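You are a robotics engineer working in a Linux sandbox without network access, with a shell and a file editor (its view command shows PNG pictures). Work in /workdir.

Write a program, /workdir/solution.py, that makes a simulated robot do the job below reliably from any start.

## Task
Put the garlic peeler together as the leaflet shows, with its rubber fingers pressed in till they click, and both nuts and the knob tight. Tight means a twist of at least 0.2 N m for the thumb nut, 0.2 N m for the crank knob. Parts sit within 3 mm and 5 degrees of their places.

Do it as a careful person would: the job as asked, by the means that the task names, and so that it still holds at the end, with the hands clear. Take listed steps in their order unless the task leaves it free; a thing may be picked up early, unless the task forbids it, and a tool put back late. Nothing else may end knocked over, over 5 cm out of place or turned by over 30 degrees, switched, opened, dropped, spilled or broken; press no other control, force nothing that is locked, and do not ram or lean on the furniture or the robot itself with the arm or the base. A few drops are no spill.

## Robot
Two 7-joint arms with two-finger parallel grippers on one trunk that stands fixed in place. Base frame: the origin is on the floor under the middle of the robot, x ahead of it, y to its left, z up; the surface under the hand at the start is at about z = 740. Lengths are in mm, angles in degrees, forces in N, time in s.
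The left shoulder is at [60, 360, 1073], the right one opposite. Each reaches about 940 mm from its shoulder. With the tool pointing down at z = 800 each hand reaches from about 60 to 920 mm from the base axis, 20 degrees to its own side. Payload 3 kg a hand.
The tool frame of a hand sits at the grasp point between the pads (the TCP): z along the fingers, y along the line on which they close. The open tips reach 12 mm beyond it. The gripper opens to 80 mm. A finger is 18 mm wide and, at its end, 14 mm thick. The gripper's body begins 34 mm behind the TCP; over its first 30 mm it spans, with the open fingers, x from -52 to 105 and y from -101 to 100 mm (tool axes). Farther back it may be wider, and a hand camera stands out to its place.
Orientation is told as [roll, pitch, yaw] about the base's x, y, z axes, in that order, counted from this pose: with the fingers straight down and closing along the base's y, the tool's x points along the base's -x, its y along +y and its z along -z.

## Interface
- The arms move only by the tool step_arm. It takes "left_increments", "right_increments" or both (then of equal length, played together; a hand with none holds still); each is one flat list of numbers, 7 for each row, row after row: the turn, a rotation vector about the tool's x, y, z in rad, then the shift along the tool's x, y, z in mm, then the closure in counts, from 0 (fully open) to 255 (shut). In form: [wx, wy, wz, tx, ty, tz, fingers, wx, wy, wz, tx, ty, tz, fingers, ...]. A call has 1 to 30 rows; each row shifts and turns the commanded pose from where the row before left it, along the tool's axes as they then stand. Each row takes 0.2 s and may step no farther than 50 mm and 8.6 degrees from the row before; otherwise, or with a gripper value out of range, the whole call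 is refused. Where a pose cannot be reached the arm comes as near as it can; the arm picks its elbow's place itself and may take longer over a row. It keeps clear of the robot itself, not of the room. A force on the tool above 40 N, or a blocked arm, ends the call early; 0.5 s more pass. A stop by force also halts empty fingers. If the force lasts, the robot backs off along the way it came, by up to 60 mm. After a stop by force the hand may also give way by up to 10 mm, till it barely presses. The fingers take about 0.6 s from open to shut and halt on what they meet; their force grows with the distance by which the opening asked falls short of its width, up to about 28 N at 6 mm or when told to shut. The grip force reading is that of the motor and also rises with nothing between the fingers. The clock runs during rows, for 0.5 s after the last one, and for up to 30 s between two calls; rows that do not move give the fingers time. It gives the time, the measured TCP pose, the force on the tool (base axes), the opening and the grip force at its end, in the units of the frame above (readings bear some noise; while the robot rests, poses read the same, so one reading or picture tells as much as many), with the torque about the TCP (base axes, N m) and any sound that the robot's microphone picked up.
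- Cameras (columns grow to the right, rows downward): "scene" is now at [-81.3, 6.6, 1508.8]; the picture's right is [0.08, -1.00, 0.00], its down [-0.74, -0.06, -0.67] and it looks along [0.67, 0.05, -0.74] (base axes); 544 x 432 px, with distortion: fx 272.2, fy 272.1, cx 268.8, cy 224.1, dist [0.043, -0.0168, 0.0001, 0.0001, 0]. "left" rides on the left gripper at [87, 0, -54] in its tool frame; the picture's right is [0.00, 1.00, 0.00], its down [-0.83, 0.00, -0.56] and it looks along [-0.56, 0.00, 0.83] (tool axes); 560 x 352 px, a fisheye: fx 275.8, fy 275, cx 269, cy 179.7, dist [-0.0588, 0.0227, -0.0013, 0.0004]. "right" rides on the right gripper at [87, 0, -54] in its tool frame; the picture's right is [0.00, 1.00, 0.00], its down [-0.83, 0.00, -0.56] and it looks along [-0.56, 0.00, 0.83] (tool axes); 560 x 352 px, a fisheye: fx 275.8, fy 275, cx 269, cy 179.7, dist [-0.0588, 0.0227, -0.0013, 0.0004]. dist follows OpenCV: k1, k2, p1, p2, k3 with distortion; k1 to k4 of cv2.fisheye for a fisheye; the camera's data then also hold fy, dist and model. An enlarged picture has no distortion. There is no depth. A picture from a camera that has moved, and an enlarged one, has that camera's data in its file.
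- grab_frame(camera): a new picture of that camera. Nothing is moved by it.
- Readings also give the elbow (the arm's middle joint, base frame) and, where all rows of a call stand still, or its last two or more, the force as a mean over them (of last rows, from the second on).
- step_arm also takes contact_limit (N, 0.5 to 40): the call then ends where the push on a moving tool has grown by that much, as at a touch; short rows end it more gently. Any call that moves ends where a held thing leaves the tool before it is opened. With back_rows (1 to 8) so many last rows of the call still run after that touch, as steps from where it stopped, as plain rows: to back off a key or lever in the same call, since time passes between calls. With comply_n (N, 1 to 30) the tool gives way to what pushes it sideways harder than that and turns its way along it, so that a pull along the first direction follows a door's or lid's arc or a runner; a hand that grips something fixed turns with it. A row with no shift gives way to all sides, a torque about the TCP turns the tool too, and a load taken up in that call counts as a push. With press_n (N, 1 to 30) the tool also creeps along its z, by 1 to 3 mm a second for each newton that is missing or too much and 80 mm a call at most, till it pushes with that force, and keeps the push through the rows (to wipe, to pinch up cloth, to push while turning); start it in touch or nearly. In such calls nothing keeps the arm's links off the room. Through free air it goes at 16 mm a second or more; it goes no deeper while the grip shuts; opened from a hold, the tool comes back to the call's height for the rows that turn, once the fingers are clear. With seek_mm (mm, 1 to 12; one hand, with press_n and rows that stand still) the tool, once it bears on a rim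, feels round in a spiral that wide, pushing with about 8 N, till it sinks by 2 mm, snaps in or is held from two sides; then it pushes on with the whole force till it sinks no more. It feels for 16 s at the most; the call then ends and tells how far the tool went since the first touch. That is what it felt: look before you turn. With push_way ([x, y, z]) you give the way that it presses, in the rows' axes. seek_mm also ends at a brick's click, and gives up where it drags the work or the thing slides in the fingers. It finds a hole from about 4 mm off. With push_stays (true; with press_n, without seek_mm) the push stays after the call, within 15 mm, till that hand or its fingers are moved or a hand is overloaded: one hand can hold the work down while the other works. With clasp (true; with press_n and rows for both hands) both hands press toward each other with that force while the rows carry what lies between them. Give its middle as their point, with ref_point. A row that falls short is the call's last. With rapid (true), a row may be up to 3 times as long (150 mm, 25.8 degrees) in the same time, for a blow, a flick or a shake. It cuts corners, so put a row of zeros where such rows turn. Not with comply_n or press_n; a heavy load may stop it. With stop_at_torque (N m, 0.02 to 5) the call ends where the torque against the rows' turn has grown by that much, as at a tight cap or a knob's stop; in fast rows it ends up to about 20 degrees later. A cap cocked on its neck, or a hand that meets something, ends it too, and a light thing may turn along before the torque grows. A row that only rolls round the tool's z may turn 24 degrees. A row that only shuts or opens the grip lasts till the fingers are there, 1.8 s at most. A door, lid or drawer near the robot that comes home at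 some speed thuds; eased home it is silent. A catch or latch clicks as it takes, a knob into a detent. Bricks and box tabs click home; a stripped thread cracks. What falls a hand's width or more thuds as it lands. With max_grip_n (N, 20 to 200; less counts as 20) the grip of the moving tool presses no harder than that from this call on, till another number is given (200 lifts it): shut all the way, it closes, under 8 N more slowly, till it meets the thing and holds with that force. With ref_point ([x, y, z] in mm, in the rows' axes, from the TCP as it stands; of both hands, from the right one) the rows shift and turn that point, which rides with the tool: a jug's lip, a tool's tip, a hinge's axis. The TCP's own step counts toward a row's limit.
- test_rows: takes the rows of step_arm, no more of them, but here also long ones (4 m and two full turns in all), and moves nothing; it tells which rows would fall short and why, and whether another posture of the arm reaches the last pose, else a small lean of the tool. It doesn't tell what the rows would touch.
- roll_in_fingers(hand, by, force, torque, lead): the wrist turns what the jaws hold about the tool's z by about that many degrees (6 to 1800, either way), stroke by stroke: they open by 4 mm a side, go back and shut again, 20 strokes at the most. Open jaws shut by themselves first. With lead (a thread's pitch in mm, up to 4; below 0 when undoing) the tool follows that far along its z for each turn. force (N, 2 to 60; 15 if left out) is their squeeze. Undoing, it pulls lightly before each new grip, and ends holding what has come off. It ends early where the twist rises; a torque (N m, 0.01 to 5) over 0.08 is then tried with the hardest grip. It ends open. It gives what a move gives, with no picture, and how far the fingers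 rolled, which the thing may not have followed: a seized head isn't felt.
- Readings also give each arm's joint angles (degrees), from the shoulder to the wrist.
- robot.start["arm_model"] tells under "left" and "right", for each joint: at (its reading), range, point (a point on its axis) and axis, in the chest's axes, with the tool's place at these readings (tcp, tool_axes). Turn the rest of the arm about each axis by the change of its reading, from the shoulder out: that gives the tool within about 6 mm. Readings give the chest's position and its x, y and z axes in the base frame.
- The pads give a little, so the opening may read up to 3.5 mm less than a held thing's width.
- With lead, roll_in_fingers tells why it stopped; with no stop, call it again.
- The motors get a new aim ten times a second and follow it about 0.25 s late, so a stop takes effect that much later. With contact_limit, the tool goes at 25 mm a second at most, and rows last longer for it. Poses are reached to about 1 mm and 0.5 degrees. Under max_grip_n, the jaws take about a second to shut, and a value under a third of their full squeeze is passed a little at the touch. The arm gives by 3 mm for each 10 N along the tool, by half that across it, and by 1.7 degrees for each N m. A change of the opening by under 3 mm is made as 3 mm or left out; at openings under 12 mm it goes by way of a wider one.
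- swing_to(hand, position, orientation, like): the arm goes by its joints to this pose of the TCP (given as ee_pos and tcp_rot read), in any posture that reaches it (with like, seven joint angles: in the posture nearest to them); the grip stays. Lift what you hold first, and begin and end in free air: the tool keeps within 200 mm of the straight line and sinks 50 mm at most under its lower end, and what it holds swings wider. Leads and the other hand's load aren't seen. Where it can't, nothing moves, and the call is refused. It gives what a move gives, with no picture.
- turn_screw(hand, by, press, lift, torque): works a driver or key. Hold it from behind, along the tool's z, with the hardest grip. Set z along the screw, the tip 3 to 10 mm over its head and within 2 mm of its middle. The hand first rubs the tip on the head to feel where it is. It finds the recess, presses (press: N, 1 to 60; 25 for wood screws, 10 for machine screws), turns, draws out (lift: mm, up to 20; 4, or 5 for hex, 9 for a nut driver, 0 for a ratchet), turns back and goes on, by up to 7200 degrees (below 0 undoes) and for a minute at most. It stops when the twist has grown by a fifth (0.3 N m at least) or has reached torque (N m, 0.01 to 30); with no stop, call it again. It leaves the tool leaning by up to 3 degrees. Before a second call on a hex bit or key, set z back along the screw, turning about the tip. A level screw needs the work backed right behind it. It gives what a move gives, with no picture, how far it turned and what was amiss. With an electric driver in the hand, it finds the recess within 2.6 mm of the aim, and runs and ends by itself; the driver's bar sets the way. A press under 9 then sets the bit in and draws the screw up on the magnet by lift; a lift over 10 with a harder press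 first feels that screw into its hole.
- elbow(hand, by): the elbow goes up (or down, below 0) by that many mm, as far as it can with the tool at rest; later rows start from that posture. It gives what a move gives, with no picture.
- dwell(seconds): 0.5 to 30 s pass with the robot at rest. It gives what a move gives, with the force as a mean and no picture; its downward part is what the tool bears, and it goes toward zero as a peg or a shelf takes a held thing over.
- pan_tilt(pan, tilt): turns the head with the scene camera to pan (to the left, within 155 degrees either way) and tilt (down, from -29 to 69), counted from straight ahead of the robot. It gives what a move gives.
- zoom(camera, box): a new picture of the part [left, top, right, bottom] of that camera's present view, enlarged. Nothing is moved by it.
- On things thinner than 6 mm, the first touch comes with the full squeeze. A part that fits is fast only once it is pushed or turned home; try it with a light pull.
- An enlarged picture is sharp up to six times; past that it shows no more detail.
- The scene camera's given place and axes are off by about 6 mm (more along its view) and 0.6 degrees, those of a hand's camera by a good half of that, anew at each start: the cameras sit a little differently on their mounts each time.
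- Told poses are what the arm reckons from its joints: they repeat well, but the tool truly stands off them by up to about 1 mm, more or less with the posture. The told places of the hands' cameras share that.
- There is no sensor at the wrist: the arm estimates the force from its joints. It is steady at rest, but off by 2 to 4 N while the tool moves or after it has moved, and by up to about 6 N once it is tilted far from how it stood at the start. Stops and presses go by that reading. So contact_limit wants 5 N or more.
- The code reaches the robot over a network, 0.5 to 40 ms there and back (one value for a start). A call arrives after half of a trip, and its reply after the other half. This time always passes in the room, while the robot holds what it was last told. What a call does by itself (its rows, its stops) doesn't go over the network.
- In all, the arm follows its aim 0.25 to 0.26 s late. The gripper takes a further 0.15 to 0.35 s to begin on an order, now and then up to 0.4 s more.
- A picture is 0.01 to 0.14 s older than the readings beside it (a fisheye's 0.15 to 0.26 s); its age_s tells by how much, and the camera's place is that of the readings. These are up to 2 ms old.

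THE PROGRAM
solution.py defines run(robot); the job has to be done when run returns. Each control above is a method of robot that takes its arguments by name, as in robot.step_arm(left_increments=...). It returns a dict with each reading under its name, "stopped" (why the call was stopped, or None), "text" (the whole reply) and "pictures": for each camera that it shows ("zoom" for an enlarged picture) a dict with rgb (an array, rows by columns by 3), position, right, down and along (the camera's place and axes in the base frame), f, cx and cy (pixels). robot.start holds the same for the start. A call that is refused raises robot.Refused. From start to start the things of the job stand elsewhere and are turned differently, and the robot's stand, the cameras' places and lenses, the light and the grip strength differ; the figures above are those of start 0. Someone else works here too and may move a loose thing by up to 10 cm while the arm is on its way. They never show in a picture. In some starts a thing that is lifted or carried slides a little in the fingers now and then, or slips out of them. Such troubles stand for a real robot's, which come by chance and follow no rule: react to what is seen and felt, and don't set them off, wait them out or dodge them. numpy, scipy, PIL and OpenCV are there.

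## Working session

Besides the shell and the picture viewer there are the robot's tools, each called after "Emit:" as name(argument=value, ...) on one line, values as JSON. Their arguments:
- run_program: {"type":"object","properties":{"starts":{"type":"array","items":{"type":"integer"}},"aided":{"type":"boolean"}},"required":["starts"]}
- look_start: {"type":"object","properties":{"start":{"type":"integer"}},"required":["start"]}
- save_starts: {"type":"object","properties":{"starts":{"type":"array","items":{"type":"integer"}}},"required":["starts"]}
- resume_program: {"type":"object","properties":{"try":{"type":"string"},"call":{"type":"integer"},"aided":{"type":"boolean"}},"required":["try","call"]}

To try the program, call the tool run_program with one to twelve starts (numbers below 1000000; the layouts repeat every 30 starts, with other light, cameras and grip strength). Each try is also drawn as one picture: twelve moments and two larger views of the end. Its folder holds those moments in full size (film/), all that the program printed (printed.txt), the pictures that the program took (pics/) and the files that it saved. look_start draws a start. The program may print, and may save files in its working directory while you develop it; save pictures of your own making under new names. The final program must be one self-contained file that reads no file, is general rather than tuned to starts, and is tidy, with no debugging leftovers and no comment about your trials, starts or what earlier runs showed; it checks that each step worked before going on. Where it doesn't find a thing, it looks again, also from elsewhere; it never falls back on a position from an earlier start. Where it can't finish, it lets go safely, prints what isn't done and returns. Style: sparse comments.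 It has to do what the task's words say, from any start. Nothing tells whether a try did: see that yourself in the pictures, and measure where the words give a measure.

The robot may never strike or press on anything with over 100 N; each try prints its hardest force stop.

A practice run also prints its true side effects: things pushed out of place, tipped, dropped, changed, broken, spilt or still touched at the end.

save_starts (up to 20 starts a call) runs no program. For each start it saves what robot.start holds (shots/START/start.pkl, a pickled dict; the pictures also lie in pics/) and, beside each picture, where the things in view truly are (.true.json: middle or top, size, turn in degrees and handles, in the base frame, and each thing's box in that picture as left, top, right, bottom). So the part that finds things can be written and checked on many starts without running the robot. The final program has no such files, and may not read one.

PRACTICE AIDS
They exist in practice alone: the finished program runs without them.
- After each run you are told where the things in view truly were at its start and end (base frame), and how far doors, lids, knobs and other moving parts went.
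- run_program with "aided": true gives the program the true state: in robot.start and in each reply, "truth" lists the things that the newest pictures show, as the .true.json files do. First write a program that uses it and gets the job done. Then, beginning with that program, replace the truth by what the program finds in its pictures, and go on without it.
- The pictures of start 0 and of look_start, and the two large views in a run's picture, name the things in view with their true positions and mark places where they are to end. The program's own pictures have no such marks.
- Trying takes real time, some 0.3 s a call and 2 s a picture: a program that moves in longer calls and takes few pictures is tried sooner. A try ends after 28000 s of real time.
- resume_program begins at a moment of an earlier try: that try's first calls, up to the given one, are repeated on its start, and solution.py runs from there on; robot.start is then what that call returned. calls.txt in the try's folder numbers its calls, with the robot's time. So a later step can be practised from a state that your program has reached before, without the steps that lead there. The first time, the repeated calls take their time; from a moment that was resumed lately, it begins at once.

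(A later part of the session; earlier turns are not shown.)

```bash
cd /workdir; cat src/g_steps.py
```

```text
# ---------------------------------------------------------------- the steps of the leaflet

STEPS = ['pan', 'rotor'] + ['finger'] * 6 + ['shaft', 'drum', 'bar', 'nut', 'nut', 'bush', 'crank', 'knob']
PITCH = 1.5

# What a part is centred by, and its height over the table. Counted from its place: how high it is clear of all,
# where it can first meet something, and how far it has to sink by a light touch. Last, the push that it gets.
Seat = namedtuple('Seat', 'on height clear contact entered push')
SEATS = {
    'pan': Seat('base', 14, 38, 11, 8, 0),
    'rotor': Seat('base', 25, 27, 17, 3, 18),
    'finger': Seat('rotor', 27, 16, 8, 2, 30),
    'shaft': Seat('rotor', 45.5, 45, 14.1, 3, 20),
    'drum': Seat('rotor', 18.5, 124, 18, 8, 0),
    'bar': Seat('base', 92, 50, 24, 3, 12),
    'nut': Seat('base', 102, 24, 14, 11.5, 10),
    'bush': Seat('bar', 92, 50, 28, 3, 28),
    'crank': Seat('shaft', 110, 32, 11, 3, 20),
    'knob': Seat('shaft', 122, 22, 11, 9.5, 10),
}
CRANK_STOP = shift(77, -27.5, 144) @ facing(180, -80)


class Assembly(Workbench):
    def support(self, kind):
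        return next((thing for thing in self.all(SEATS[kind].on) if thing.fitted), self.first('base'))

    def goals(self, kind):
        """The poses that a part of this kind may take next."""
        support = self.support(kind)
        T = flat(*support.place[:2], TABLE + SEATS[kind].height, bearing(support.pose[:, 0]))
        if kind in COUNTS:
            places = [T @ shift(*p) for p in (ROTOR_HOLES if kind == 'finger' else ((POST, 0), (-POST, 0)))]
            taken = [thing.place for thing in self.all(kind) if thing.fitted]
            places = [U for U in places if all(norm(U[:2, 3] - p[:2]) > 15 for p in taken)]
            return turned(max(places, key=lambda U: U[0, 3]), 15)
        return turned(T, {'crank': 60, 'knob': 20}.get(kind, SYMMETRY[kind]))

    def best_goal(self, arm, thing, grip):
        goals = [shift(z=2) @ T for T in self.goals(thing.kind)]
        _, goal = easiest(arm, goals, grip, thing, SEATS[thing.kind].clear + 20)
        return None if goal is None else shift(z=-2) @ goal

    def planner(self, thing, arms):
        """How to take a part: to fit it, to pass it to the other hand, or to tip it up."""
        kind = thing.kind
        if lean(thing.pose) < 45:
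            grips = [FROM_THE_TOP[kind]] if kind == 'finger' else GRIPS[kind]
            return choose(arms, thing, self.goals(kind), grips, SEATS[kind].clear + 20)
        if kind not in FROM_THE_TOP:
            return choose(arms, thing, None, tumbled_pinches(thing, (48, 43)))
        givers = [arm for arm in arms if self.best_goal(arm.other, thing, FROM_THE_TOP[kind]) is not None]
        return choose(givers, thing, None, GRIPS[kind] if kind == 'finger' else tumbled_pinches(thing, (0,)))

    def clear_ahead(self):
        """Sets aside what could no longer be gripped when its turn comes."""
        for other in [part for part in self.loose() if norm(part.place - self.first('base').place) < 260] * 2:
            earlier = {part: self.goals(part.kind)[0] for part in self.loose(STEPS[:STEPS.index(other.kind)])}
            alone = {part: AWAY for part in self.loose() if part is not other} | earlier
            if earlier and other.kind != 'shaft' and not suppose(alone, self.grippable, other):
                with suppress(Stuck):
                    self.set_aside(other, lambda: suppose(earlier, self.planner, other, self.arms))

    def fetch(self, kind):
        """Gets a part of this kind into the hand that will fit it."""
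        parts = self.loose([kind])
        if not parts:
            raise Trouble(f'a {kind} is not to be seen')
        parts = [part for part in parts if part.bounds[0, 2] > TABLE + 25] or parts
        self.clear_ahead()
        for _ in range(10):
            thing = cheapest(parts, lambda part: self.planner(part, self.arms))
            if not thing:
                thing = cheapest(parts, self.grippable) or parts[0]
                self.set_aside(thing, lambda: self.planner(thing, self.arms))
                continue
            plan = self.take(thing, lambda arms: self.planner(thing, arms))
            if plan and lean(thing.pose) < 45:
                return plan.arm
            if plan and kind in FROM_THE_TOP:
                return self.hand_over(plan.arm)
            if plan:
                self.put_anywhere(plan.arm, facing(0, -24 if lean(thing.pose) < 135 else -31) @ plan.arm.hold)
        raise Trouble(f'the {kind} is out of reach')

    def hand_over(self, giver):
        """Passes a part that lay flat to the other hand, which takes it from its top."""
        taker, thing = giver.other, giver.load
        grip = FROM_THE_TOP[thing.kind]
        for z, x in [(z, x) for z in range(830, 980, 30) for x in (470, 430, 510)]:
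            offer = shift(x, 0, z) @ facing(-90 * giver.sign, -45)
            reach = offer @ giver.hold @ grip.tool
            if giver.room(offer) > 15 and min(self.clearance(reach @ shift(*back), 30, [thing])
                                              for back in ((0, 0, 0), (-45, 0, -70))) > 15:
                break
        giver.travel(offer)
        self.check_hold(giver)
        thing.pose = giver.pose @ giver.hold
        taker.open(28, wait=False)
        taker.travel(thing.pose @ grip.tool @ shift(z=-130))
        try:
            self.receive(taker, thing, grip)
        except Trouble:
            taker.open(28)
            taker.withdraw(100)
            taker.park()
            raise
        giver.open(28)
        taker.load = thing
        giver.withdraw(120)
        giver.park()
        return taker

    def receive(self, taker, thing, grip):
        reach, views, period = thing.pose @ grip.tool, [], thing.shape.period
        for back in ((-45, 0, -70), (0, 0, -30)):
            taker.glide(reach @ shift(*back), 30)
            views.append(taker.look(apply(thing.pose, thing.shape.points), 8, thing)[0])
            slack = (3, 3, 1.5, 1, 1, 0.01 + period / 20)
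            thing.pose, share = locate(views[-1], thing.shape, thing.pose, 4, period / 2, slack, reach)
            if share < 0.35:
                raise Trouble(f'the {thing.kind} is not seen by the other hand')
        thing.pose, _ = refine(views, thing.shape, thing.pose, reach, (3, 3, 3, 2, 2, 0.01), 1.5)
        roll = bearing((inv(thing.pose) @ reach)[:, 0])
        reach = thing.pose @ turn('z', roll) @ grip.tool
        taker.glide(reach @ shift(z=-22))
        taker.trim(reach @ shift(z=-22))
        if not taker.slide(reach[:3, 3] - taker.pose[:3, 3], 4, contact_limit=8):
            raise Trouble('the hands met')
        taker.hold = inv(taker.pose) @ thing.pose
        taker.shut()
        if taker.width < 8:
            raise Trouble(f'the other hand missed the {thing.kind}')

    def sight_seat(self, arm, kind, goal):
        """Measures what the part is to sit on; returns the goal as corrected."""
        support, tool = self.support(kind), goal @ inv(arm.hold)
        relative = inv(support.pose) @ goal
        if kind == 'bar':
            ends = []
            for x in (-POST, POST):
                self.measure(arm, support, tool, 'stud', shift(x))
                ends.append(apply(support.pose, (x, 0, 0)))
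            support.move(flat(*np.mean(ends, 0), bearing(ends[1] - ends[0])))
        else:
            marks = {'pan': ('boss',), 'rotor': ('boss',), 'nut': ('stud', shift(relative[0, 3])),
                     'bush': ('bearing',), 'knob': ('stud', shift(z=-28.5))}
            self.measure(arm, support, tool, *marks.get(kind, ()))
        return support.pose @ relative

    def insert(self, arm):
        """Brings the load down into its place, or onto its thread; returns that place."""
        thing = arm.load
        seat = SEATS[thing.kind]
        for _ in range(3):
            self.check_hold(arm)
            goal = self.best_goal(arm, thing, Grip(inv(arm.hold), arm.girth, 0))
            if goal is None:
                break
            goal = self.sight_seat(arm, thing.kind, goal)
            arm.travel(shift(z=seat.clear) @ goal @ inv(arm.hold))
            self.check_hold(arm)
            if thing.kind in THREADED and (norm(arm.hold[:2, 3]) > 2.5 or lean(arm.hold) < 175):
                break
            arm.glide(shift(z=seat.clear) @ goal @ inv(arm.hold))
            self.snapped = False
            (self.lower_over_studs if thing.kind == 'bar' else self.lower)(arm, goal, seat.contact)
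            if seat.push and thing.place[2] - goal[2, 3] > seat.entered:
                arm.seek(seat.push)
            if thing.place[2] - goal[2, 3] < seat.entered and self.press_home(arm):
                return goal
            arm.slide((0, 0, goal[2, 3] + seat.clear - thing.place[2]), 5, 3)
        raise Trouble(f'the {thing.kind} does not go in')

    def lower_over_studs(self, arm, goal, contact):
        """Sees that both studs have entered the bar; pushed with one end still on top, it would tilt and jam."""
        tops = shift(z=contact) @ goal
        for size in (0, 1.8, 2.5, 3.2):
            self.lower(arm, shift(z=-2) @ tops, 2)
            if size:
                arm.stir(shift(z=-3.5) @ tops, size)
            arm.sink(tops[2, 3] - 6)
            self.check_hold(arm)
            if apply(arm.pose @ arm.hold, [(POST, 0, 0), (-POST, 0, 0)])[:, 2].max() < tops[2, 3] - 2.5:
                return arm.sink(goal[2, 3] - 1.5)
            arm.slide((0, 0, 20), 4, 3)
            self.check_hold(arm)
        raise Trouble('the bar does not go over the studs')

    def press_home(self, arm):
        """Pushes the load home and tells whether it is; a finger has to click."""
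        kind = arm.load.kind
        if kind == 'finger':
            for force in (18, 31):
                if not self.snapped:
                    arm.press(force)
            return self.snapped
        if SEATS[kind].push and kind not in THREADED:
            arm.press(SEATS[kind].push)
        return True

    def tamp(self, arm):
        """Pushes the bush down with the fingertips on its flange, where it cannot slide between them."""
        arm.open(arm.girth + PLAY)
        arm.slide((0, 0, 13), 5)
        arm.open(18)
        arm.press(31)

    def crank_stop(self, helper):
        """A pose in which the shut jaws keep the crank from going round, near the line of the posts."""
        base = self.first('base').pose
        base = base @ turn('z', 0 if base[1, 0] * helper.sign > 0 else 180)
        for a in sorted(range(-90, 91, 6), key=abs):
            stop = base @ turn('z', a) @ CRANK_STOP
            way = [stop @ shift(z=-back) for back in (0, 20, 50, 110)]
            if all(self.clearance(T, 0) > 2 and helper.strain(T) < 2 for T in way):
                return stop
        raise Trouble('the crank cannot be held')

    def screw_on(self, arm, goal):
        """Turns the load down and tells whether it got tight; for the knob the other hand holds the crank."""
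        helper = arm.other if arm.load.kind == 'knob' else None
        if not helper:
            return self.turn_down(arm, goal)
        stop = self.crank_stop(helper)
        helper.counts = 255
        helper.travel(stop @ shift(z=-110))
        try:
            helper.slide(stop[:3, 3] - helper.pose[:3, 3], 8, contact_limit=8)
            return self.turn_down(arm, goal)
        finally:
            helper.withdraw(110)
            helper.park()

    def turn_down(self, arm, goal):
        thing, left = arm.load, arm.load.place[2] - goal[2, 3]
        upright = arm.coordinates(goal @ GRIPS[thing.kind][0].tool) * (1, 1, 1, 0, 0, 0) + (0, 0, 0, 0, 0, 40)
        upright = shift(*-goal[:3, 3]) @ arm.from_coordinates(upright)
        for angle in (720, 720, 720, 360, 360, 360):
            arm.open(42, wait=False)
            reply = self.call('roll_in_fingers', hand=arm.side, by=angle, force=25, torque=0.28, lead=PITCH)
            left = max(0, left - PITCH * reply['fingers rolled'] / 360)
            thing.pose = shift(*thing.place[:2], goal[2, 3] + left)
            arm.glide(shift(*thing.place) @ upright)
            if (reply['stopped'] or left < 1) and self.tighten(arm, thing, upright):
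                return left < 3
        return False

    def tighten(self, arm, thing, upright):
        """Twists until, twice running, the torque has risen or the part has stayed behind the slipping jaws."""
        firm, stopped, before = 0, False, np.nan
        for _ in range(7):
            view, _ = arm.look(apply(thing.pose, thing.shape.points), 10, thing)
            T, share = locate(view, thing.shape, thing.pose, 6, 30, (6, 6, 0.5, 0.01, 0.01, 3))
            angle = bearing(T[:, 0]) if share > FOUND else np.nan
            firm = firm + 1 if stopped or abs(wrap(angle - before, 60)) < 11 else 0
            if share > FOUND:
                thing.pose = flat(*T[:2, 3], thing.place[2], angle)
            if firm == 2:
                return True
            arm.trim(shift(*thing.place) @ upright)
            stopped, before = arm.twist(), angle
            arm.glide(shift(*thing.place) @ upright)
        return False

    def fit(self, kind):
        for _ in range(2):
            arm = self.fetch(kind)
            thing = arm.load
            goal = self.insert(arm)
            if kind in THREADED and not self.screw_on(arm, goal):
                print(f'Not done: the {kind} does not get tight')
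            if kind == 'bush':
                self.tamp(arm)
            self.let_go(arm, arm.girth + PLAY + 2)
            if kind not in THREADED:
                thing.pose = goal
            if kind in THREADED or kind == 'finger' or self.sits(arm, thing):
                thing.pose = shift(z=goal[2, 3] - thing.place[2]) @ thing.pose
                thing.fitted = self.support(kind).fitted = True
                return self.support(kind).riders.append(thing)
        raise Trouble(f'the {kind} does not sit in its place')

    def sits(self, arm, thing):
        place = thing.place
        self.spot(arm, thing, 9, 6)
        return norm(thing.place - place) < 4.5

    def look_at_seat(self, kind):
        """Returns a part that has fallen onto the place where it was to go."""
        goals = self.goals(kind)
        thing = Thing(kind, shift(z=10) @ goals[0])
        self.things = [other for other in self.things if other.fitted or other.kind != kind] + [thing]
        shape, arm = thing.shape, self.arms[int(thing.place[1] < 0)]
        around = Shape([], [apply(T, shape.points[::5]) + 10 * UP for T in goals])
        span, sweep = max(15, shape.radius / 3), 20 if kind == 'bar' else shape.period / 2
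        arm.other.park()
        arm.travel(viewpoint(arm, facing(0), thing, around, np.eye(4)))
        view, _ = arm.look(around.points, span + 10, thing)
        guesses = [shift(z=z) @ goals[0] @ spin(tilt) for z in range(0, int(SEATS[kind].contact) + 6, 6)
                   for tilt in ((0, 0, 0), (8, 0, 0), (-8, 0, 0), (0, 8, 0), (0, -8, 0))]
        slack = (6, 6, 3, 4, 4, 3 if sweep else 0.01)
        thing.pose, share = best_of((locate(view, shape, T, span, sweep, slack, T) for T in guesses), 0.9)
        if share < 0.65:
            raise Lost(thing, 'is not on its seat')
        self.support(kind).fitted = True
        return thing

    def survey(self, kind=None):
        fallen = []
        if kind in self.strayed:
            with suppress(Trouble):
                fallen.append(self.look_at_seat(kind))
        self.take_stock(self.scene_views(), fallen)
        self.look_around()

    def persist(self, step, *arguments):
        """Does a step; after trouble it frees the hands, looks at the table anew and tries again."""
        self.doubts.clear()
        for attempt in range(12):
            try:
                if attempt:
                    self.free_hands()
                    self.survey(*arguments)
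                return step(*arguments)
            except (Trouble, self.robot.Refused) as trouble:
                print(f'Trouble: {trouble}')
                if isinstance(trouble, Lost):
                    self.strayed.add(trouble.thing.kind)
        raise Trouble('giving up')

    def free_hands(self):
        for arm in self.arms:
            if arm.load:
                arm.other.park()
                self.put_back(arm)
        for arm in self.arms:
            arm.park()


def run(robot):
    job = Assembly(robot)
    done = 0
    try:
        job.persist(job.get_bearings)
        for kind in STEPS:
            job.persist(job.fit, kind)
            done += 1
    except Trouble:
        print('Not done:', ', '.join(STEPS[done:]))
    try:
        job.persist(job.free_hands)
    except Trouble:
        print('Not done: clearing the hands')
```

```bash
cd /workdir; cat src/f_job.py src/e_plan.py
```

```text
# ---------------------------------------------------------------- finding, taking and putting down

COUNTS = {'finger': 6, 'nut': 2}
THREADED = ('nut', 'knob')
FOUND = 0.45
ADRIFT = (9, 9, 9, 1, 1, 3)


class Workbench(Cell):
    def first(self, kind):
        if not self.all(kind):
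            raise Trouble(f'the {kind} is not to be seen')
        return self.all(kind)[0]

    def loose(self, kinds=GRIPS):
        return [thing for thing in self.things if thing.kind in kinds and not thing.fitted]

    def missing(self):
        return [kind for kind in PATCHES for _ in range(COUNTS.get(kind, 1) - len(self.all(kind)))]

    def scene_views(self):
        for arm in self.arms:
            arm.park()
        self.call('pan_tilt', pan=3, tilt=50)
        self.call('dwell', seconds=0.5)
        whole = View(self.robot.grab_frame(camera='scene')['pictures']['scene'], self.scene)
        views = []
        for xs in ((190, 560), (540, 980)):
            for ys in ((-660, -180), (-200, 280), (260, 740)):
                uv = whole.project([(x, y, z) for x in xs for y in ys for z in (TABLE, TABLE + 60)])
                low, high = np.maximum(uv.min(0) - 2, 0), np.minimum(uv.max(0) + 2, whole.rgb.shape[1::-1])
                views.append(View(self.zoom(self.scene, low, high), self.scene))
        return views

    def take_stock(self, views, keep=()):
        """Renews what is known of the loose things."""
        self.top = Chart(views)
        self.things = [thing for thing in self.things if thing.fitted or thing in keep]
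        self.things += filter(None, [self.top.leaflet()])
        self.add_missing(self.top)

    def add_missing(self, chart):
        for thing in self.things:
            chart.account(thing)
        for kind in self.missing():
            thing = (kind != 'shaft' or kind in self.strayed) and chart.find(kind, self.things, self.doubts[kind])
            if thing:
                if kind in self.strayed and thing.radius < 50:
                    self.perch(thing, chart.clearest(thing.place).pose[:3, 3])
                self.things.append(thing)
                self.add_belongings(thing, self.strayed)

    def perch(self, thing, eye):
        """Raises a small part along the line of sight onto what would otherwise hide it."""
        centre = apply(thing.pose, thing.shape.centre)
        ray = (eye - centre) / (eye - centre)[2]
        below = [other for other in self.things if other.kind in ('base', 'pan', 'rotor', 'bar', 'block')]
        for lift in np.arange(36, 4, -1.0):
            foot = centre + lift * ray - (centre[2] - TABLE + 1) * UP
            if any(other.distance(foot[None])[0] < 0.5 for other in below):
                thing.pose = shift(*lift * ray) @ thing.pose
                return

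    def add_belongings(self, thing, but=()):
        thing.riders = [part for part in belongings(thing) if not self.all(part.kind) and part.kind not in but]
        self.things += thing.riders

    def look_around(self):
        """Searches from above and behind, with the hands' cameras, for what the head's camera has not found."""
        for arm in self.arms:
            for x, y in ((740, 110), (720, 420), (500, 480), (500, 150)):
                tool = shift(x, y * arm.sign, 980) @ facing(-168 * arm.sign)
                if self.missing() and arm.strain(tool) < 2 and arm.room(tool) > 25:
                    arm.travel(tool)
                    self.add_missing(Chart([arm.look(apply(tool @ arm.eye, [(0, 0, 300)]), 400, None)[0]]))
            arm.park()
        if self.all('block') and not self.all('shaft'):
            self.add_belongings(self.first('block'))

    def get_bearings(self):
        """Finds everything, and the errors in the three cameras' mounts."""
        views = self.scene_views()
        self.take_stock(views)
        marks = sorted([self.first('rotor'), self.first('block')], key=lambda thing: -thing.place[1])
        marks.append(self.first('base'))
        seen = [(self.top.clearest(thing.place), thing.shape, thing.pose) for thing in marks]
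        for arm, thing in zip(self.arms, marks):
            self.calibrate_hand(arm, thing)
            if arm.sign * marks[2].place[1] >= 0:
                self.measure(arm, marks[2], facing(0))
            arm.park()
        misfit, _ = calibrate(self.scene, seen, [thing.pose for thing in marks])
        if misfit > 4:
            raise Trouble('the cameras disagree')
        self.take_stock(views)
        self.first('base').move(resting('base', *marks[2].place[:2], bearing(marks[2].pose[:, 0])))
        self.look_around()

    def calibrate_hand(self, arm, thing):
        sightings = []
        azimuth = arm.coordinates(thing.pose @ facing(0))[1]
        for yaw, pitch in ((60, 0), (0, 25), (-30, 0), (-120, 0)):
            tools = []
            for a, p in product((0, 20, -20), (0, -15, 15, -35)):
                tool = facing(azimuth + (yaw + a) * arm.sign, pitch + p)
                tool = shift(*(thing.place - apply(tool @ arm.eye, (0, 0, 140 + 1.3 * thing.shape.radius)))) @ tool
                if arm.room(tool) > 25:
                    tools.append((arm.strain(tool) + abs(a) / 50 + abs(p) / 40, tool))
            cost, tool = min(tools, key=lambda pair: pair[0], default=(np.inf, None))
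            if cost < np.inf:
                arm.travel(tool)
                span = 18 if sightings else 40
                view, _ = arm.look(apply(thing.pose, thing.shape.points), span, thing)
                guesses = [shift(*depth * view.pose[:3, 2]) @ thing.pose for depth in (0, 7, -7, 14, -14)]
                T, share = best_of((locate(view, thing.shape, T, span, 6, ADRIFT) for T in guesses), 0.9)
                if share < FOUND:
                    raise Lost(thing, 'is not where it was')
                thing.move(resting(thing.kind, *T[:2, 3], bearing(T[:, 0])))
                sightings.append((view, thing.shape, T))
        for _ in range(3 if len(sightings) >= 3 else 0):
            misfit, T = calibrate(arm.camera, sightings)
            if misfit < 0.3:
                return thing.move(T)
            sightings = [(view, shape, locate(view, shape, T, 5, 0, ADRIFT)[0]) for view, shape, _ in sightings]
        if len(sightings) < 3 or misfit > 0.8:
            raise Trouble(f'the {arm.side} camera could not be checked')
        thing.move(T)

    def spot(self, arm, thing, span, sweep, shape=None, offset=np.eye(4), earlier=None):
        """Looks at a thing, or at a mark on it, from where the hand is; an earlier view adds the height."""
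        shape = shape or thing.shape
        T = thing.pose @ offset
        stray = thing.kind in self.strayed and thing in self.loose()
        doubt = stray and not thing.seen
        view, _ = arm.look(apply(T, shape.points), span + (shape.radius / 2 + 15 if doubt else 4), thing)
        lying = 45 < lean(T) < 165
        twist = 3.0 if shape.period or lying else 0.01
        frame = shift(*apply(T, shape.centre))
        tries = [T, nudge(frame, (0, 0, 0, 0, 0, 180)) @ T] if lying and not thing.seen else [T]
        tries += [T @ SAGGING] if thing.kind == 'crank' and T[2, 3] > TABLE + 100 else []
        U, share = best_of(locate(view, shape, U, span, sweep * (twist > 1), (6, 6, 1, 0.01, 0.01, twist))
                           for U in tries)
        if doubt and share < 0.78:
            U, share = best_of([(U, share), self.examine(view, thing)])
        if share < (0.3 if stray and not doubt else FOUND):
            self.doubts[thing.kind].append(apply(T, shape.centre))
            raise Lost(thing, 'is not where it was')
        if earlier and norm(apply(U, shape.centre)[:2] - frame[:2, 3]) < (6 if stray else 2.5):
            tilt = 2.0 if stray else 0.01
            U, _ = refine([earlier, view], shape, U, frame, (6, 6, 3, tilt, tilt, twist), 3 if stray else 1.5)
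        if thing.fitted or thing.kind == 'base':
            U[2, 3] = T[2, 3]
        thing.move(U @ inv(offset))
        thing.seen = True
        return view

    def examine(self, view, thing):
        """Fits a part that may have fallen: whichever way up, on the table or on top of something."""
        kind = thing.kind
        stances, anchor, _ = TUMBLES.get(kind, ([], None, 0))
        anchor = anchor if kind == 'crank' else thing.shape.centre
        seen_at = apply(thing.pose, anchor)
        ray = self.head - seen_at
        fits, expected = [], max(0, thing.bounds[0, 2] - TABLE)
        for height in [expected] + [z for z in (0, 12, 24) if abs(z - expected) > 5]:
            for T in [np.eye(4) if stances else thing.pose] + stances:
                T = shift(z=height) @ set_down(thing, T)
                point, shape, level = apply(T, anchor), shape_of(kind, T), abs(T[2, 2]) > 0.99
                T = shift(*(seen_at + ray / ray[2] * (point[2] - seen_at[2]) - point)) @ T
                sweep = min(shape.period / 2, 14 if kind == 'bar' else 180) if level else 180
                tilt = 0.01 if level and not height else 3
                T, _ = locate(view, shape, T, 22, sweep, (6, 6, 3, tilt, tilt, 3), shift(*apply(T, anchor)))
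                T, share = refine([view], shape, T, T @ shift(*shape.centre),
                                  (2, 2, 2, tilt, tilt, 12 if shape.period == 60 else tilt), 1.2)
                lift = apply(T, thing.cloud)[:, 2].min() - TABLE
                fits.append((T, share - max(abs(lift - expected) / 300, (-5 - lift) / 15)))
            if best_of(fits)[1] > 0.65:
                break
        return best_of(fits)

    def measure(self, arm, thing, tool, mark=None, offset=np.eye(4)):
        """Goes and looks, with the hand turned like the tool."""
        shape = SHAPES[mark or thing.kind]
        arm.travel(viewpoint(arm, tool, thing, shape, thing.pose @ offset))
        sweep = 30 if shape.period == 60 or thing.kind == 'finger' else 14
        return self.spot(arm, thing, max(12, shape.radius / 4), sweep, shape, offset)

    def take(self, thing, planner):
        """Lifts a thing as the planner says, once it and its close neighbours have been seen from near by."""
        arm, grip, pose, _, _ = required(planner(self.arms), thing)
        arm.other.park()
        arm.open(grip.width + PLAY, wait=False)
        hand = apply(pose @ grip.tool, np.vstack(jaws(grip.width + PLAY) + [PALM]))
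        for other in self.things:
            if other is not thing and other.shape and not other.seen and other.distance(hand).min() < 6:
                self.measure(arm, other, pose @ grip.tool)
        view = self.measure(arm, thing, pose @ grip.tool)
        plan = planner([arm])
        if not plan:
            return None
        grip, thing.pose = plan.grip, plan.pose
        arm.open(grip.width + PLAY, wait=False)
        rise = max(36, thing.bounds[1, 2] + 25 - (thing.pose @ grip.tool)[2, 3])
        arm.travel(shift(z=rise) @ thing.pose @ grip.tool)
        self.spot(arm, thing, 5, 5, earlier=view)
        self.grasp(arm, thing, grip, rise - 10)
        return plan

    def grasp(self, arm, thing, grip, rise):
        tool = thing.pose @ grip.tool
        arm.glide(shift(z=rise) @ tool)
        arm.trim(shift(z=rise) @ tool)
        reached = arm.slide((0, 0, tool[2, 3] - arm.pose[2, 3]), 5, contact_limit=9)
        if reached or arm.pose[2, 3] - tool[2, 3] < 2.5:
            arm.shut()
        squared = thing.kind == 'finger' and grip.width < 30
        if abs(arm.width - (14 if squared else grip.width)) > 5:
            arm.shunned.append((tool, 5, 7))
            self.let_go(arm, grip.width + PLAY)
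            raise Lost(thing, 'could not be gripped')
        for other in self.things:
            other.riders = [rider for rider in other.riders if rider is not thing]
        for rider in thing.riders:
            rider.fitted = True
        if squared:
            skew = wrap(bearing(arm.pose[:, 1]) + 90 - bearing(thing.pose[:, 2]), 180)
            thing.pose = nudge(shift(*arm.pose[:3, 3]), (0, 0, 0, 0, 0, skew)) @ thing.pose
        arm.load, arm.hold = thing, inv(arm.pose) @ thing.pose
        thing.origin, thing.riders = thing.pose, []
        arm.slide((0, 0, 25), 6, 0)
        arm.slide((0, 0, 15), 10, 3)

    def check_hold(self, arm):
        """Sees how the part sits in the fingers."""
        thing = arm.load
        view, tool = arm.look(apply(arm.pose @ arm.hold, thing.shape.points), 10, thing)
        twist = 3.0 if thing.shape.period or thing.kind == 'finger' else 1.0
        held = tool @ arm.hold
        spins = thing.kind in THREADED or thing.kind == 'shaft' and lean(thing.origin) > 45 and lean(arm.hold) > 150
        T, share = locate(view, thing.shape, held, 3, 30 if spins else 3, (3, 2, 0.3, 1, 2, twist), tool)
        held = held @ turn('z', bearing((inv(held) @ T)[:, 0])) if spins else held
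        for drop in (0, 8, 16, 24):
            if share < 0.55 or not drop and norm(apply(T - held, thing.shape.centre)) > 2.5:
                U, better = locate(view, thing.shape, shift(z=-drop) @ held, 6, 18, (4, 4, 1, 1, 1, 6),
                                   tool @ turn('x', 90))
                if better > share + 0.12:
                    T, share = U, better
        slide = inv(T) @ held
        if share >= FOUND:
            arm.hold = inv(tool) @ T
        if share < FOUND or norm(apply(slide - np.eye(4), inv(arm.hold)[:3, 3])) > 7 or angle_between(T, held) > 12:
            raise Trouble(f'the {thing.kind} has slid in the hand')

    def lower(self, arm, goal, contact):
        """Lowers the load until it is in its place or bears on something."""
        tool = goal @ inv(arm.hold)
        arm.glide(shift(z=contact + 3.5) @ tool, 8)
        arm.trim(shift(z=contact + 3.5) @ tool, arm.hold[:3, 3])
        arm.sink(goal[2, 3] - 1.5)

    def let_go(self, arm, opening):
        arm.open(opening)
        arm.slide((0, 0, 20), 7, 0)
        arm.slide((0, 0, 25), rest=3)

    def put_down(self, arm, goal):
        thing = arm.load
        arm.travel(shift(z=40) @ goal @ inv(arm.hold))
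        self.lower(arm, goal, 30)
        self.let_go(arm, arm.girth + PLAY)
        thing.pose, thing.seen = shift(z=goal[2, 3] - thing.place[2]) @ thing.pose, False

    def put_anywhere(self, arm, stance):
        """Lets the load go just over a free spot, turned like the stance; it may fall over there."""
        thing = arm.load
        palm = apply(set_down(thing, stance) @ inv(arm.hold), PALM)
        for T in self.free_spots(thing, stance, 45):
            T = shift(z=max(3, TABLE + 3 - palm[:, 2].min())) @ T
            if effort(arm, T @ inv(arm.hold), arm.girth + PLAY, thing, 100) < 2.5:
                self.put_down(arm, T)
                return self.strayed.add(thing.kind)
        self.put_down(arm, thing.origin)

    def put_back(self, arm):
        """Puts the load down where it came from, or else on a free spot."""
        thing = arm.load
        _, goal = easiest(arm, alike(thing, thing.origin), Grip(inv(arm.hold), arm.girth, 0), thing)
        if goal is not None:
            self.put_down(arm, goal)
        else:
            self.put_anywhere(arm, turn('y', 35) if thing.kind in FROM_THE_TOP else facing(0) @ arm.hold)

    def free_spots(self, thing, stance, step):
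        """Poses on the bare table, the roomiest and handiest first."""
        spots = []
        for yaw in range(0, 360, step):
            T = set_down(thing, turn('z', yaw) @ stance)
            area = apply(T, thing.cloud[::2])
            for x in range(300, 721, 30):
                for y in range(-420, 421, 30):
                    gap = self.gap(area + (x, y, 0), [thing])
                    if gap > 10 and self.top.on_table(ring(thing.radius + 30, TABLE, x, y)):
                        cost = np.hypot(x - 480, y) / 400 + norm(thing.place[:2] - (x, y)) / 800 - gap / 40
                        spots.append((cost + 0.25 * self.luck.random(), shift(x, y) @ T))
        return [T for _, T in sorted(spots, key=lambda spot: spot[0])]

    def set_aside(self, thing, usable):
        """Moves a thing to a free spot at which it is usable."""
        arms = [arm for arm in self.arms if choose([arm], thing, None, any_grip(thing))]
        if not arms:
            return self.make_room(thing)
        stance = thing.pose if toppled(thing) else np.eye(4) if thing.kind != 'finger' else inv(LYING)
        for T in self.free_spots(thing, stance, 45 if len(alike(thing, stance)) < 3 else 360)[:200]:
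            def planner(arms):
                return choose(arms, thing, alike(thing, T), any_grip(thing))

            then = suppose({thing: T}, usable)
            if then and then.cost < (4.5 if toppled(thing) else 2) and planner(arms):
                plan = self.take(thing, planner)
                return plan and self.put_down(plan.arm, plan.goal @ plan.grip.tool @ plan.arm.hold)
        raise Stuck(f'there is no spot for the {thing.kind}')

    def grippable(self, thing):
        return choose(self.arms, thing, None, any_grip(thing))

    def make_room(self, thing):
        """Moves a neighbour that keeps the hands from a thing."""
        neighbours = sorted(self.loose(), key=lambda other: other.distance(thing.place[None])[0])[1:6]
        for other in sorted(neighbours, key=lambda other: other.kind == 'shaft'):
            if suppose({other: AWAY}, self.grippable, thing) and self.grippable(other):
                return self.set_aside(other, lambda: self.grippable(thing) and self.grippable(other))
        raise Stuck(f'the {thing.kind} is out of reach')


def cheapest(things, planner):
    plans = [(planner(thing), thing) for thing in things]
    return min((pair for pair in plans if pair[0]), key=lambda pair: pair[0].cost, default=(None, None))[1]


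def required(plan, thing):
    if not plan:
        raise Stuck(f'the {thing.kind} is out of reach')
    return plan


# ---------------------------------------------------------------- choosing grips

Grip = namedtuple('Grip', 'tool width cost')
Plan = namedtuple('Plan', 'arm grip pose goal cost')
PLAY = 10.0
AWAY = shift()


def pinches(x, z, width, yaws=(0,), pitches=(0, 15, -12, 30), frame=np.eye(4), cost=0.0):
    rise = {p: 12 * np.cos(np.radians(p)) + 9 * np.sin(np.radians(abs(p))) - 12 for p in pitches}
    return [Grip(frame @ shift(x, 0, z + rise[p]) @ facing(yaw, p), width, cost + abs(p) / 25)
            for yaw in yaws for p in pitches]


def finger_pinches():
    """Across a lying finger or by its ends, also askew."""
    grips = []
    for skew in (0, 15, -15, 30, -30):
        width = 15 / np.cos(np.radians(skew)) + 18 * np.tan(np.radians(abs(skew)))
        for x in {0: (0, 7, -7, 13), 15: (0, 4, -4), 30: (0,)}[abs(skew)]:
            grips += pinches(x, 6.1, width, (skew, skew + 180), (0, 15, -12, 30, 42), LYING,
                             abs(skew) / 12 + abs(x) / 20)
    for skew in (0, 9, -9, 18, -18, 27, -27):
        for aside in (0, 3, -3) if abs(skew) < 20 else (0,):
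            grips += pinches(aside, 6.1, 40, (0, 180), (0, 15, -12, 30), LYING @ turn('z', 90 + skew),
                             0.3 + abs(skew) / 10 + abs(aside) / 5)
    return grips


GRIPS = {
    'pan': [Grip(shift(0, 75.6 * s, 20.5) @ facing(0, 0, -17 * s), 1.5, 0) for s in (1, -1)],
    'rotor': pinches(0, 26, 28, range(0, 60, 10)),
    'finger': pinches(-9, 6.1, 14, pitches=(0,), frame=LYING),
    'shaft': pinches(0, 59, 14, (0, 15, 30, 45), (0, 15, -12)),
    'drum': [Grip(shift(0, 67.1 * s, 71.5) @ facing(0, 44), 4.7, 0) for s in (1, -1)],
    'bar': [grip for x in (0, 20, -20, 40, -40) for grip in pinches(x, 13, 38, cost=abs(x) / 50)],
    'nut': pinches(0, 15.5, 27, pitches=(0,)),
    'bush': pinches(0, 24, 28),
    'crank': pinches(3, 13.7, 25.2, pitches=(0, -12)),
    'knob': pinches(0, 15.5, 27, pitches=(0,)),
}
# further grips that serve only to bring a part to a better place
SHIFTING_GRIPS = {
    'finger': finger_pinches(),
    'bar': [grip for x in (0, 70, 100) for grip in pinches(x, 13, 38, (0, 180), (0, 15, -12, 30, 42), cost=x / 60)],
    'nut': pinches(0, 14, 28, (0, 15, 30, 45), (0, 15, -12, 30, 42), cost=0.2),
    'bush': pinches(0, 20, 28, pitches=(42,)),
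    'crank': pinches(20, 13.7, 24, (0,), (0, -12)) + pinches(3, 13.7, 25.2, (0, 180), (15, 30))
             + pinches(HANDLE, 40, 22, range(0, 360, 30), cost=1.5),
    'knob': pinches(0, 15, 28, (0, 15, 30, 45), (0, 15, -12, 30, 42), cost=0.2),
}
# lying parts that are passed to the other hand, and its grip from their top
FROM_THE_TOP = {kind: Grip(shift(z=z) @ turn('x', 180), 14, 0) for kind, z in (('finger', 35), ('shaft', 62))}
SYMMETRY = {'pan': 15, 'rotor': 60, 'finger': 15, 'shaft': 60, 'drum': 15, 'bar': 180, 'nut': 60,
            'bush': 15, 'crank': 360, 'knob': 60}


def tumbled_pinches(thing, pitches, yaws=(0,)):
    """Across a toppled part, with the hand's back toward the part's top."""
    _, point, width = TUMBLES[thing.kind]
    x, y, z = apply(thing.pose, point)
    heading = bearing(thing.pose[:, 2 if lean(thing.pose) < 165 else 0])
    frame = flat(x, y, max(z, thing.bounds[0, 2] + 14.5, TABLE + 13.5), heading)
    return pinches(0, 0, width, yaws, pitches, inv(thing.pose) @ frame)


def any_grip(thing):
    if toppled(thing):
        return tumbled_pinches(thing, (0, 15, -12, 30), (0, 180))
    return GRIPS[thing.kind] + SHIFTING_GRIPS.get(thing.kind, [])


def turned(T, step):
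    return [T @ turn('z', a) for a in range(0, 360, step)]


def alike(thing, T):
    """The poses in which the thing looks and stands as it does in T."""
    return turned(T, SYMMETRY[thing.kind]) if abs(T[2, 2]) > 0.96 or lean(T) < 45 else [T]


def suppose(poses, question, *arguments):
    """The answer to a question if things had other poses."""
    actual = {thing: thing.pose for thing in poses}
    for thing, pose in poses.items():
        thing.pose = pose
    answer = question(*arguments)
    for thing, pose in actual.items():
        thing.pose = pose
    return answer


def effort(arm, tool, opening, thing, rise):
    """The cost of coming straight down to a pose, to take the thing or with the thing in hand."""
    gap = 30.0
    for z in (0, 12, 28, 50, 80, 120):
        gap = min(gap, arm.cell.clearance(shift(z=z) @ tool, opening, [thing]))
        if gap < 1:
            return np.inf
    return max(arm.strain(tool), arm.strain(shift(z=rise) @ tool)) + 3 / gap


def easiest(arm, poses, grip, thing, rise=100, bound=np.inf):
    best = (bound, None)
    for strain, T in sorted(((arm.strain(T @ grip.tool), T) for T in poses), key=lambda pair: pair[0]):
        if strain + 0.1 >= best[0]:
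            break
        best = min(best, (effort(arm, T @ grip.tool, grip.width + PLAY, thing, rise), T), key=lambda pair: pair[0])
    return best


def choose(arms, thing, goals, grips, rise=100):
    """The best arm and grip for bringing a thing to one of the goals, or just for lifting it."""
    best = Plan(None, None, None, None, np.inf)
    poses = alike(thing, thing.pose)
    for grip in sorted(grips, key=lambda grip: grip.cost):
        for arm in arms:
            bound = best.cost - grip.cost - 0.1
            if bound < 0.15:
                return best
            pick, pose = easiest(arm, poses, grip, thing, bound=bound)
            if pose is None:
                continue
            place, goal = easiest(arm, goals, grip, thing, rise, bound + 0.1 - pick) if goals else (0.1, pose)
            if goal is not None:
                best = Plan(arm, grip, pose, goal, pick + place + grip.cost)
    return best if best.arm else None


def viewpoint(arm, tool, subject, shape, T):
    """A clear pose, turned like the tool if that can be, from which the camera sees the shape well and steeply."""
    centre, points = apply(T, shape.centre), apply(T, shape.points[::3])
    least = max(135, 2.3 * shape.radius)
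    best = (np.inf, None)
    for yaw, extra, slant, aside in product((0, 45, -45, 90, -90, 180), (0, 35, 75, 130), (0, 12, 24),
                                            (0, 20, -20, 32, -32)):
        cost = extra / 250 + slant / 80 + abs(aside) / 120 + np.sqrt(abs(yaw) / 30)
        if cost >= best[0]:
            continue
        distance = least + extra
        angle = min(np.degrees(np.arctan(shape.radius / distance)) + 6 + slant, 45)
        ray = (turn('x', aside) @ turn('y', -angle))[:3, 2]
        U = turn('z', yaw) @ tool
        U = shift(*(centre - apply(U, arm.eye[:3, 3] + distance * ray))) @ U
        if arm.room(U) > 12:
            cost += arm.strain(U) / 3
            if cost < best[0]:
                view = arm.preview(U, subject)
                cost += 2 * (1 - view.unhidden(points, view.project(points)).mean())
                best = min(best, (cost, U), key=lambda pair: pair[0])
    if best[1] is None:
        raise Trouble(f'there is no place from which to look at the {subject.kind}')
    return best[1]
```

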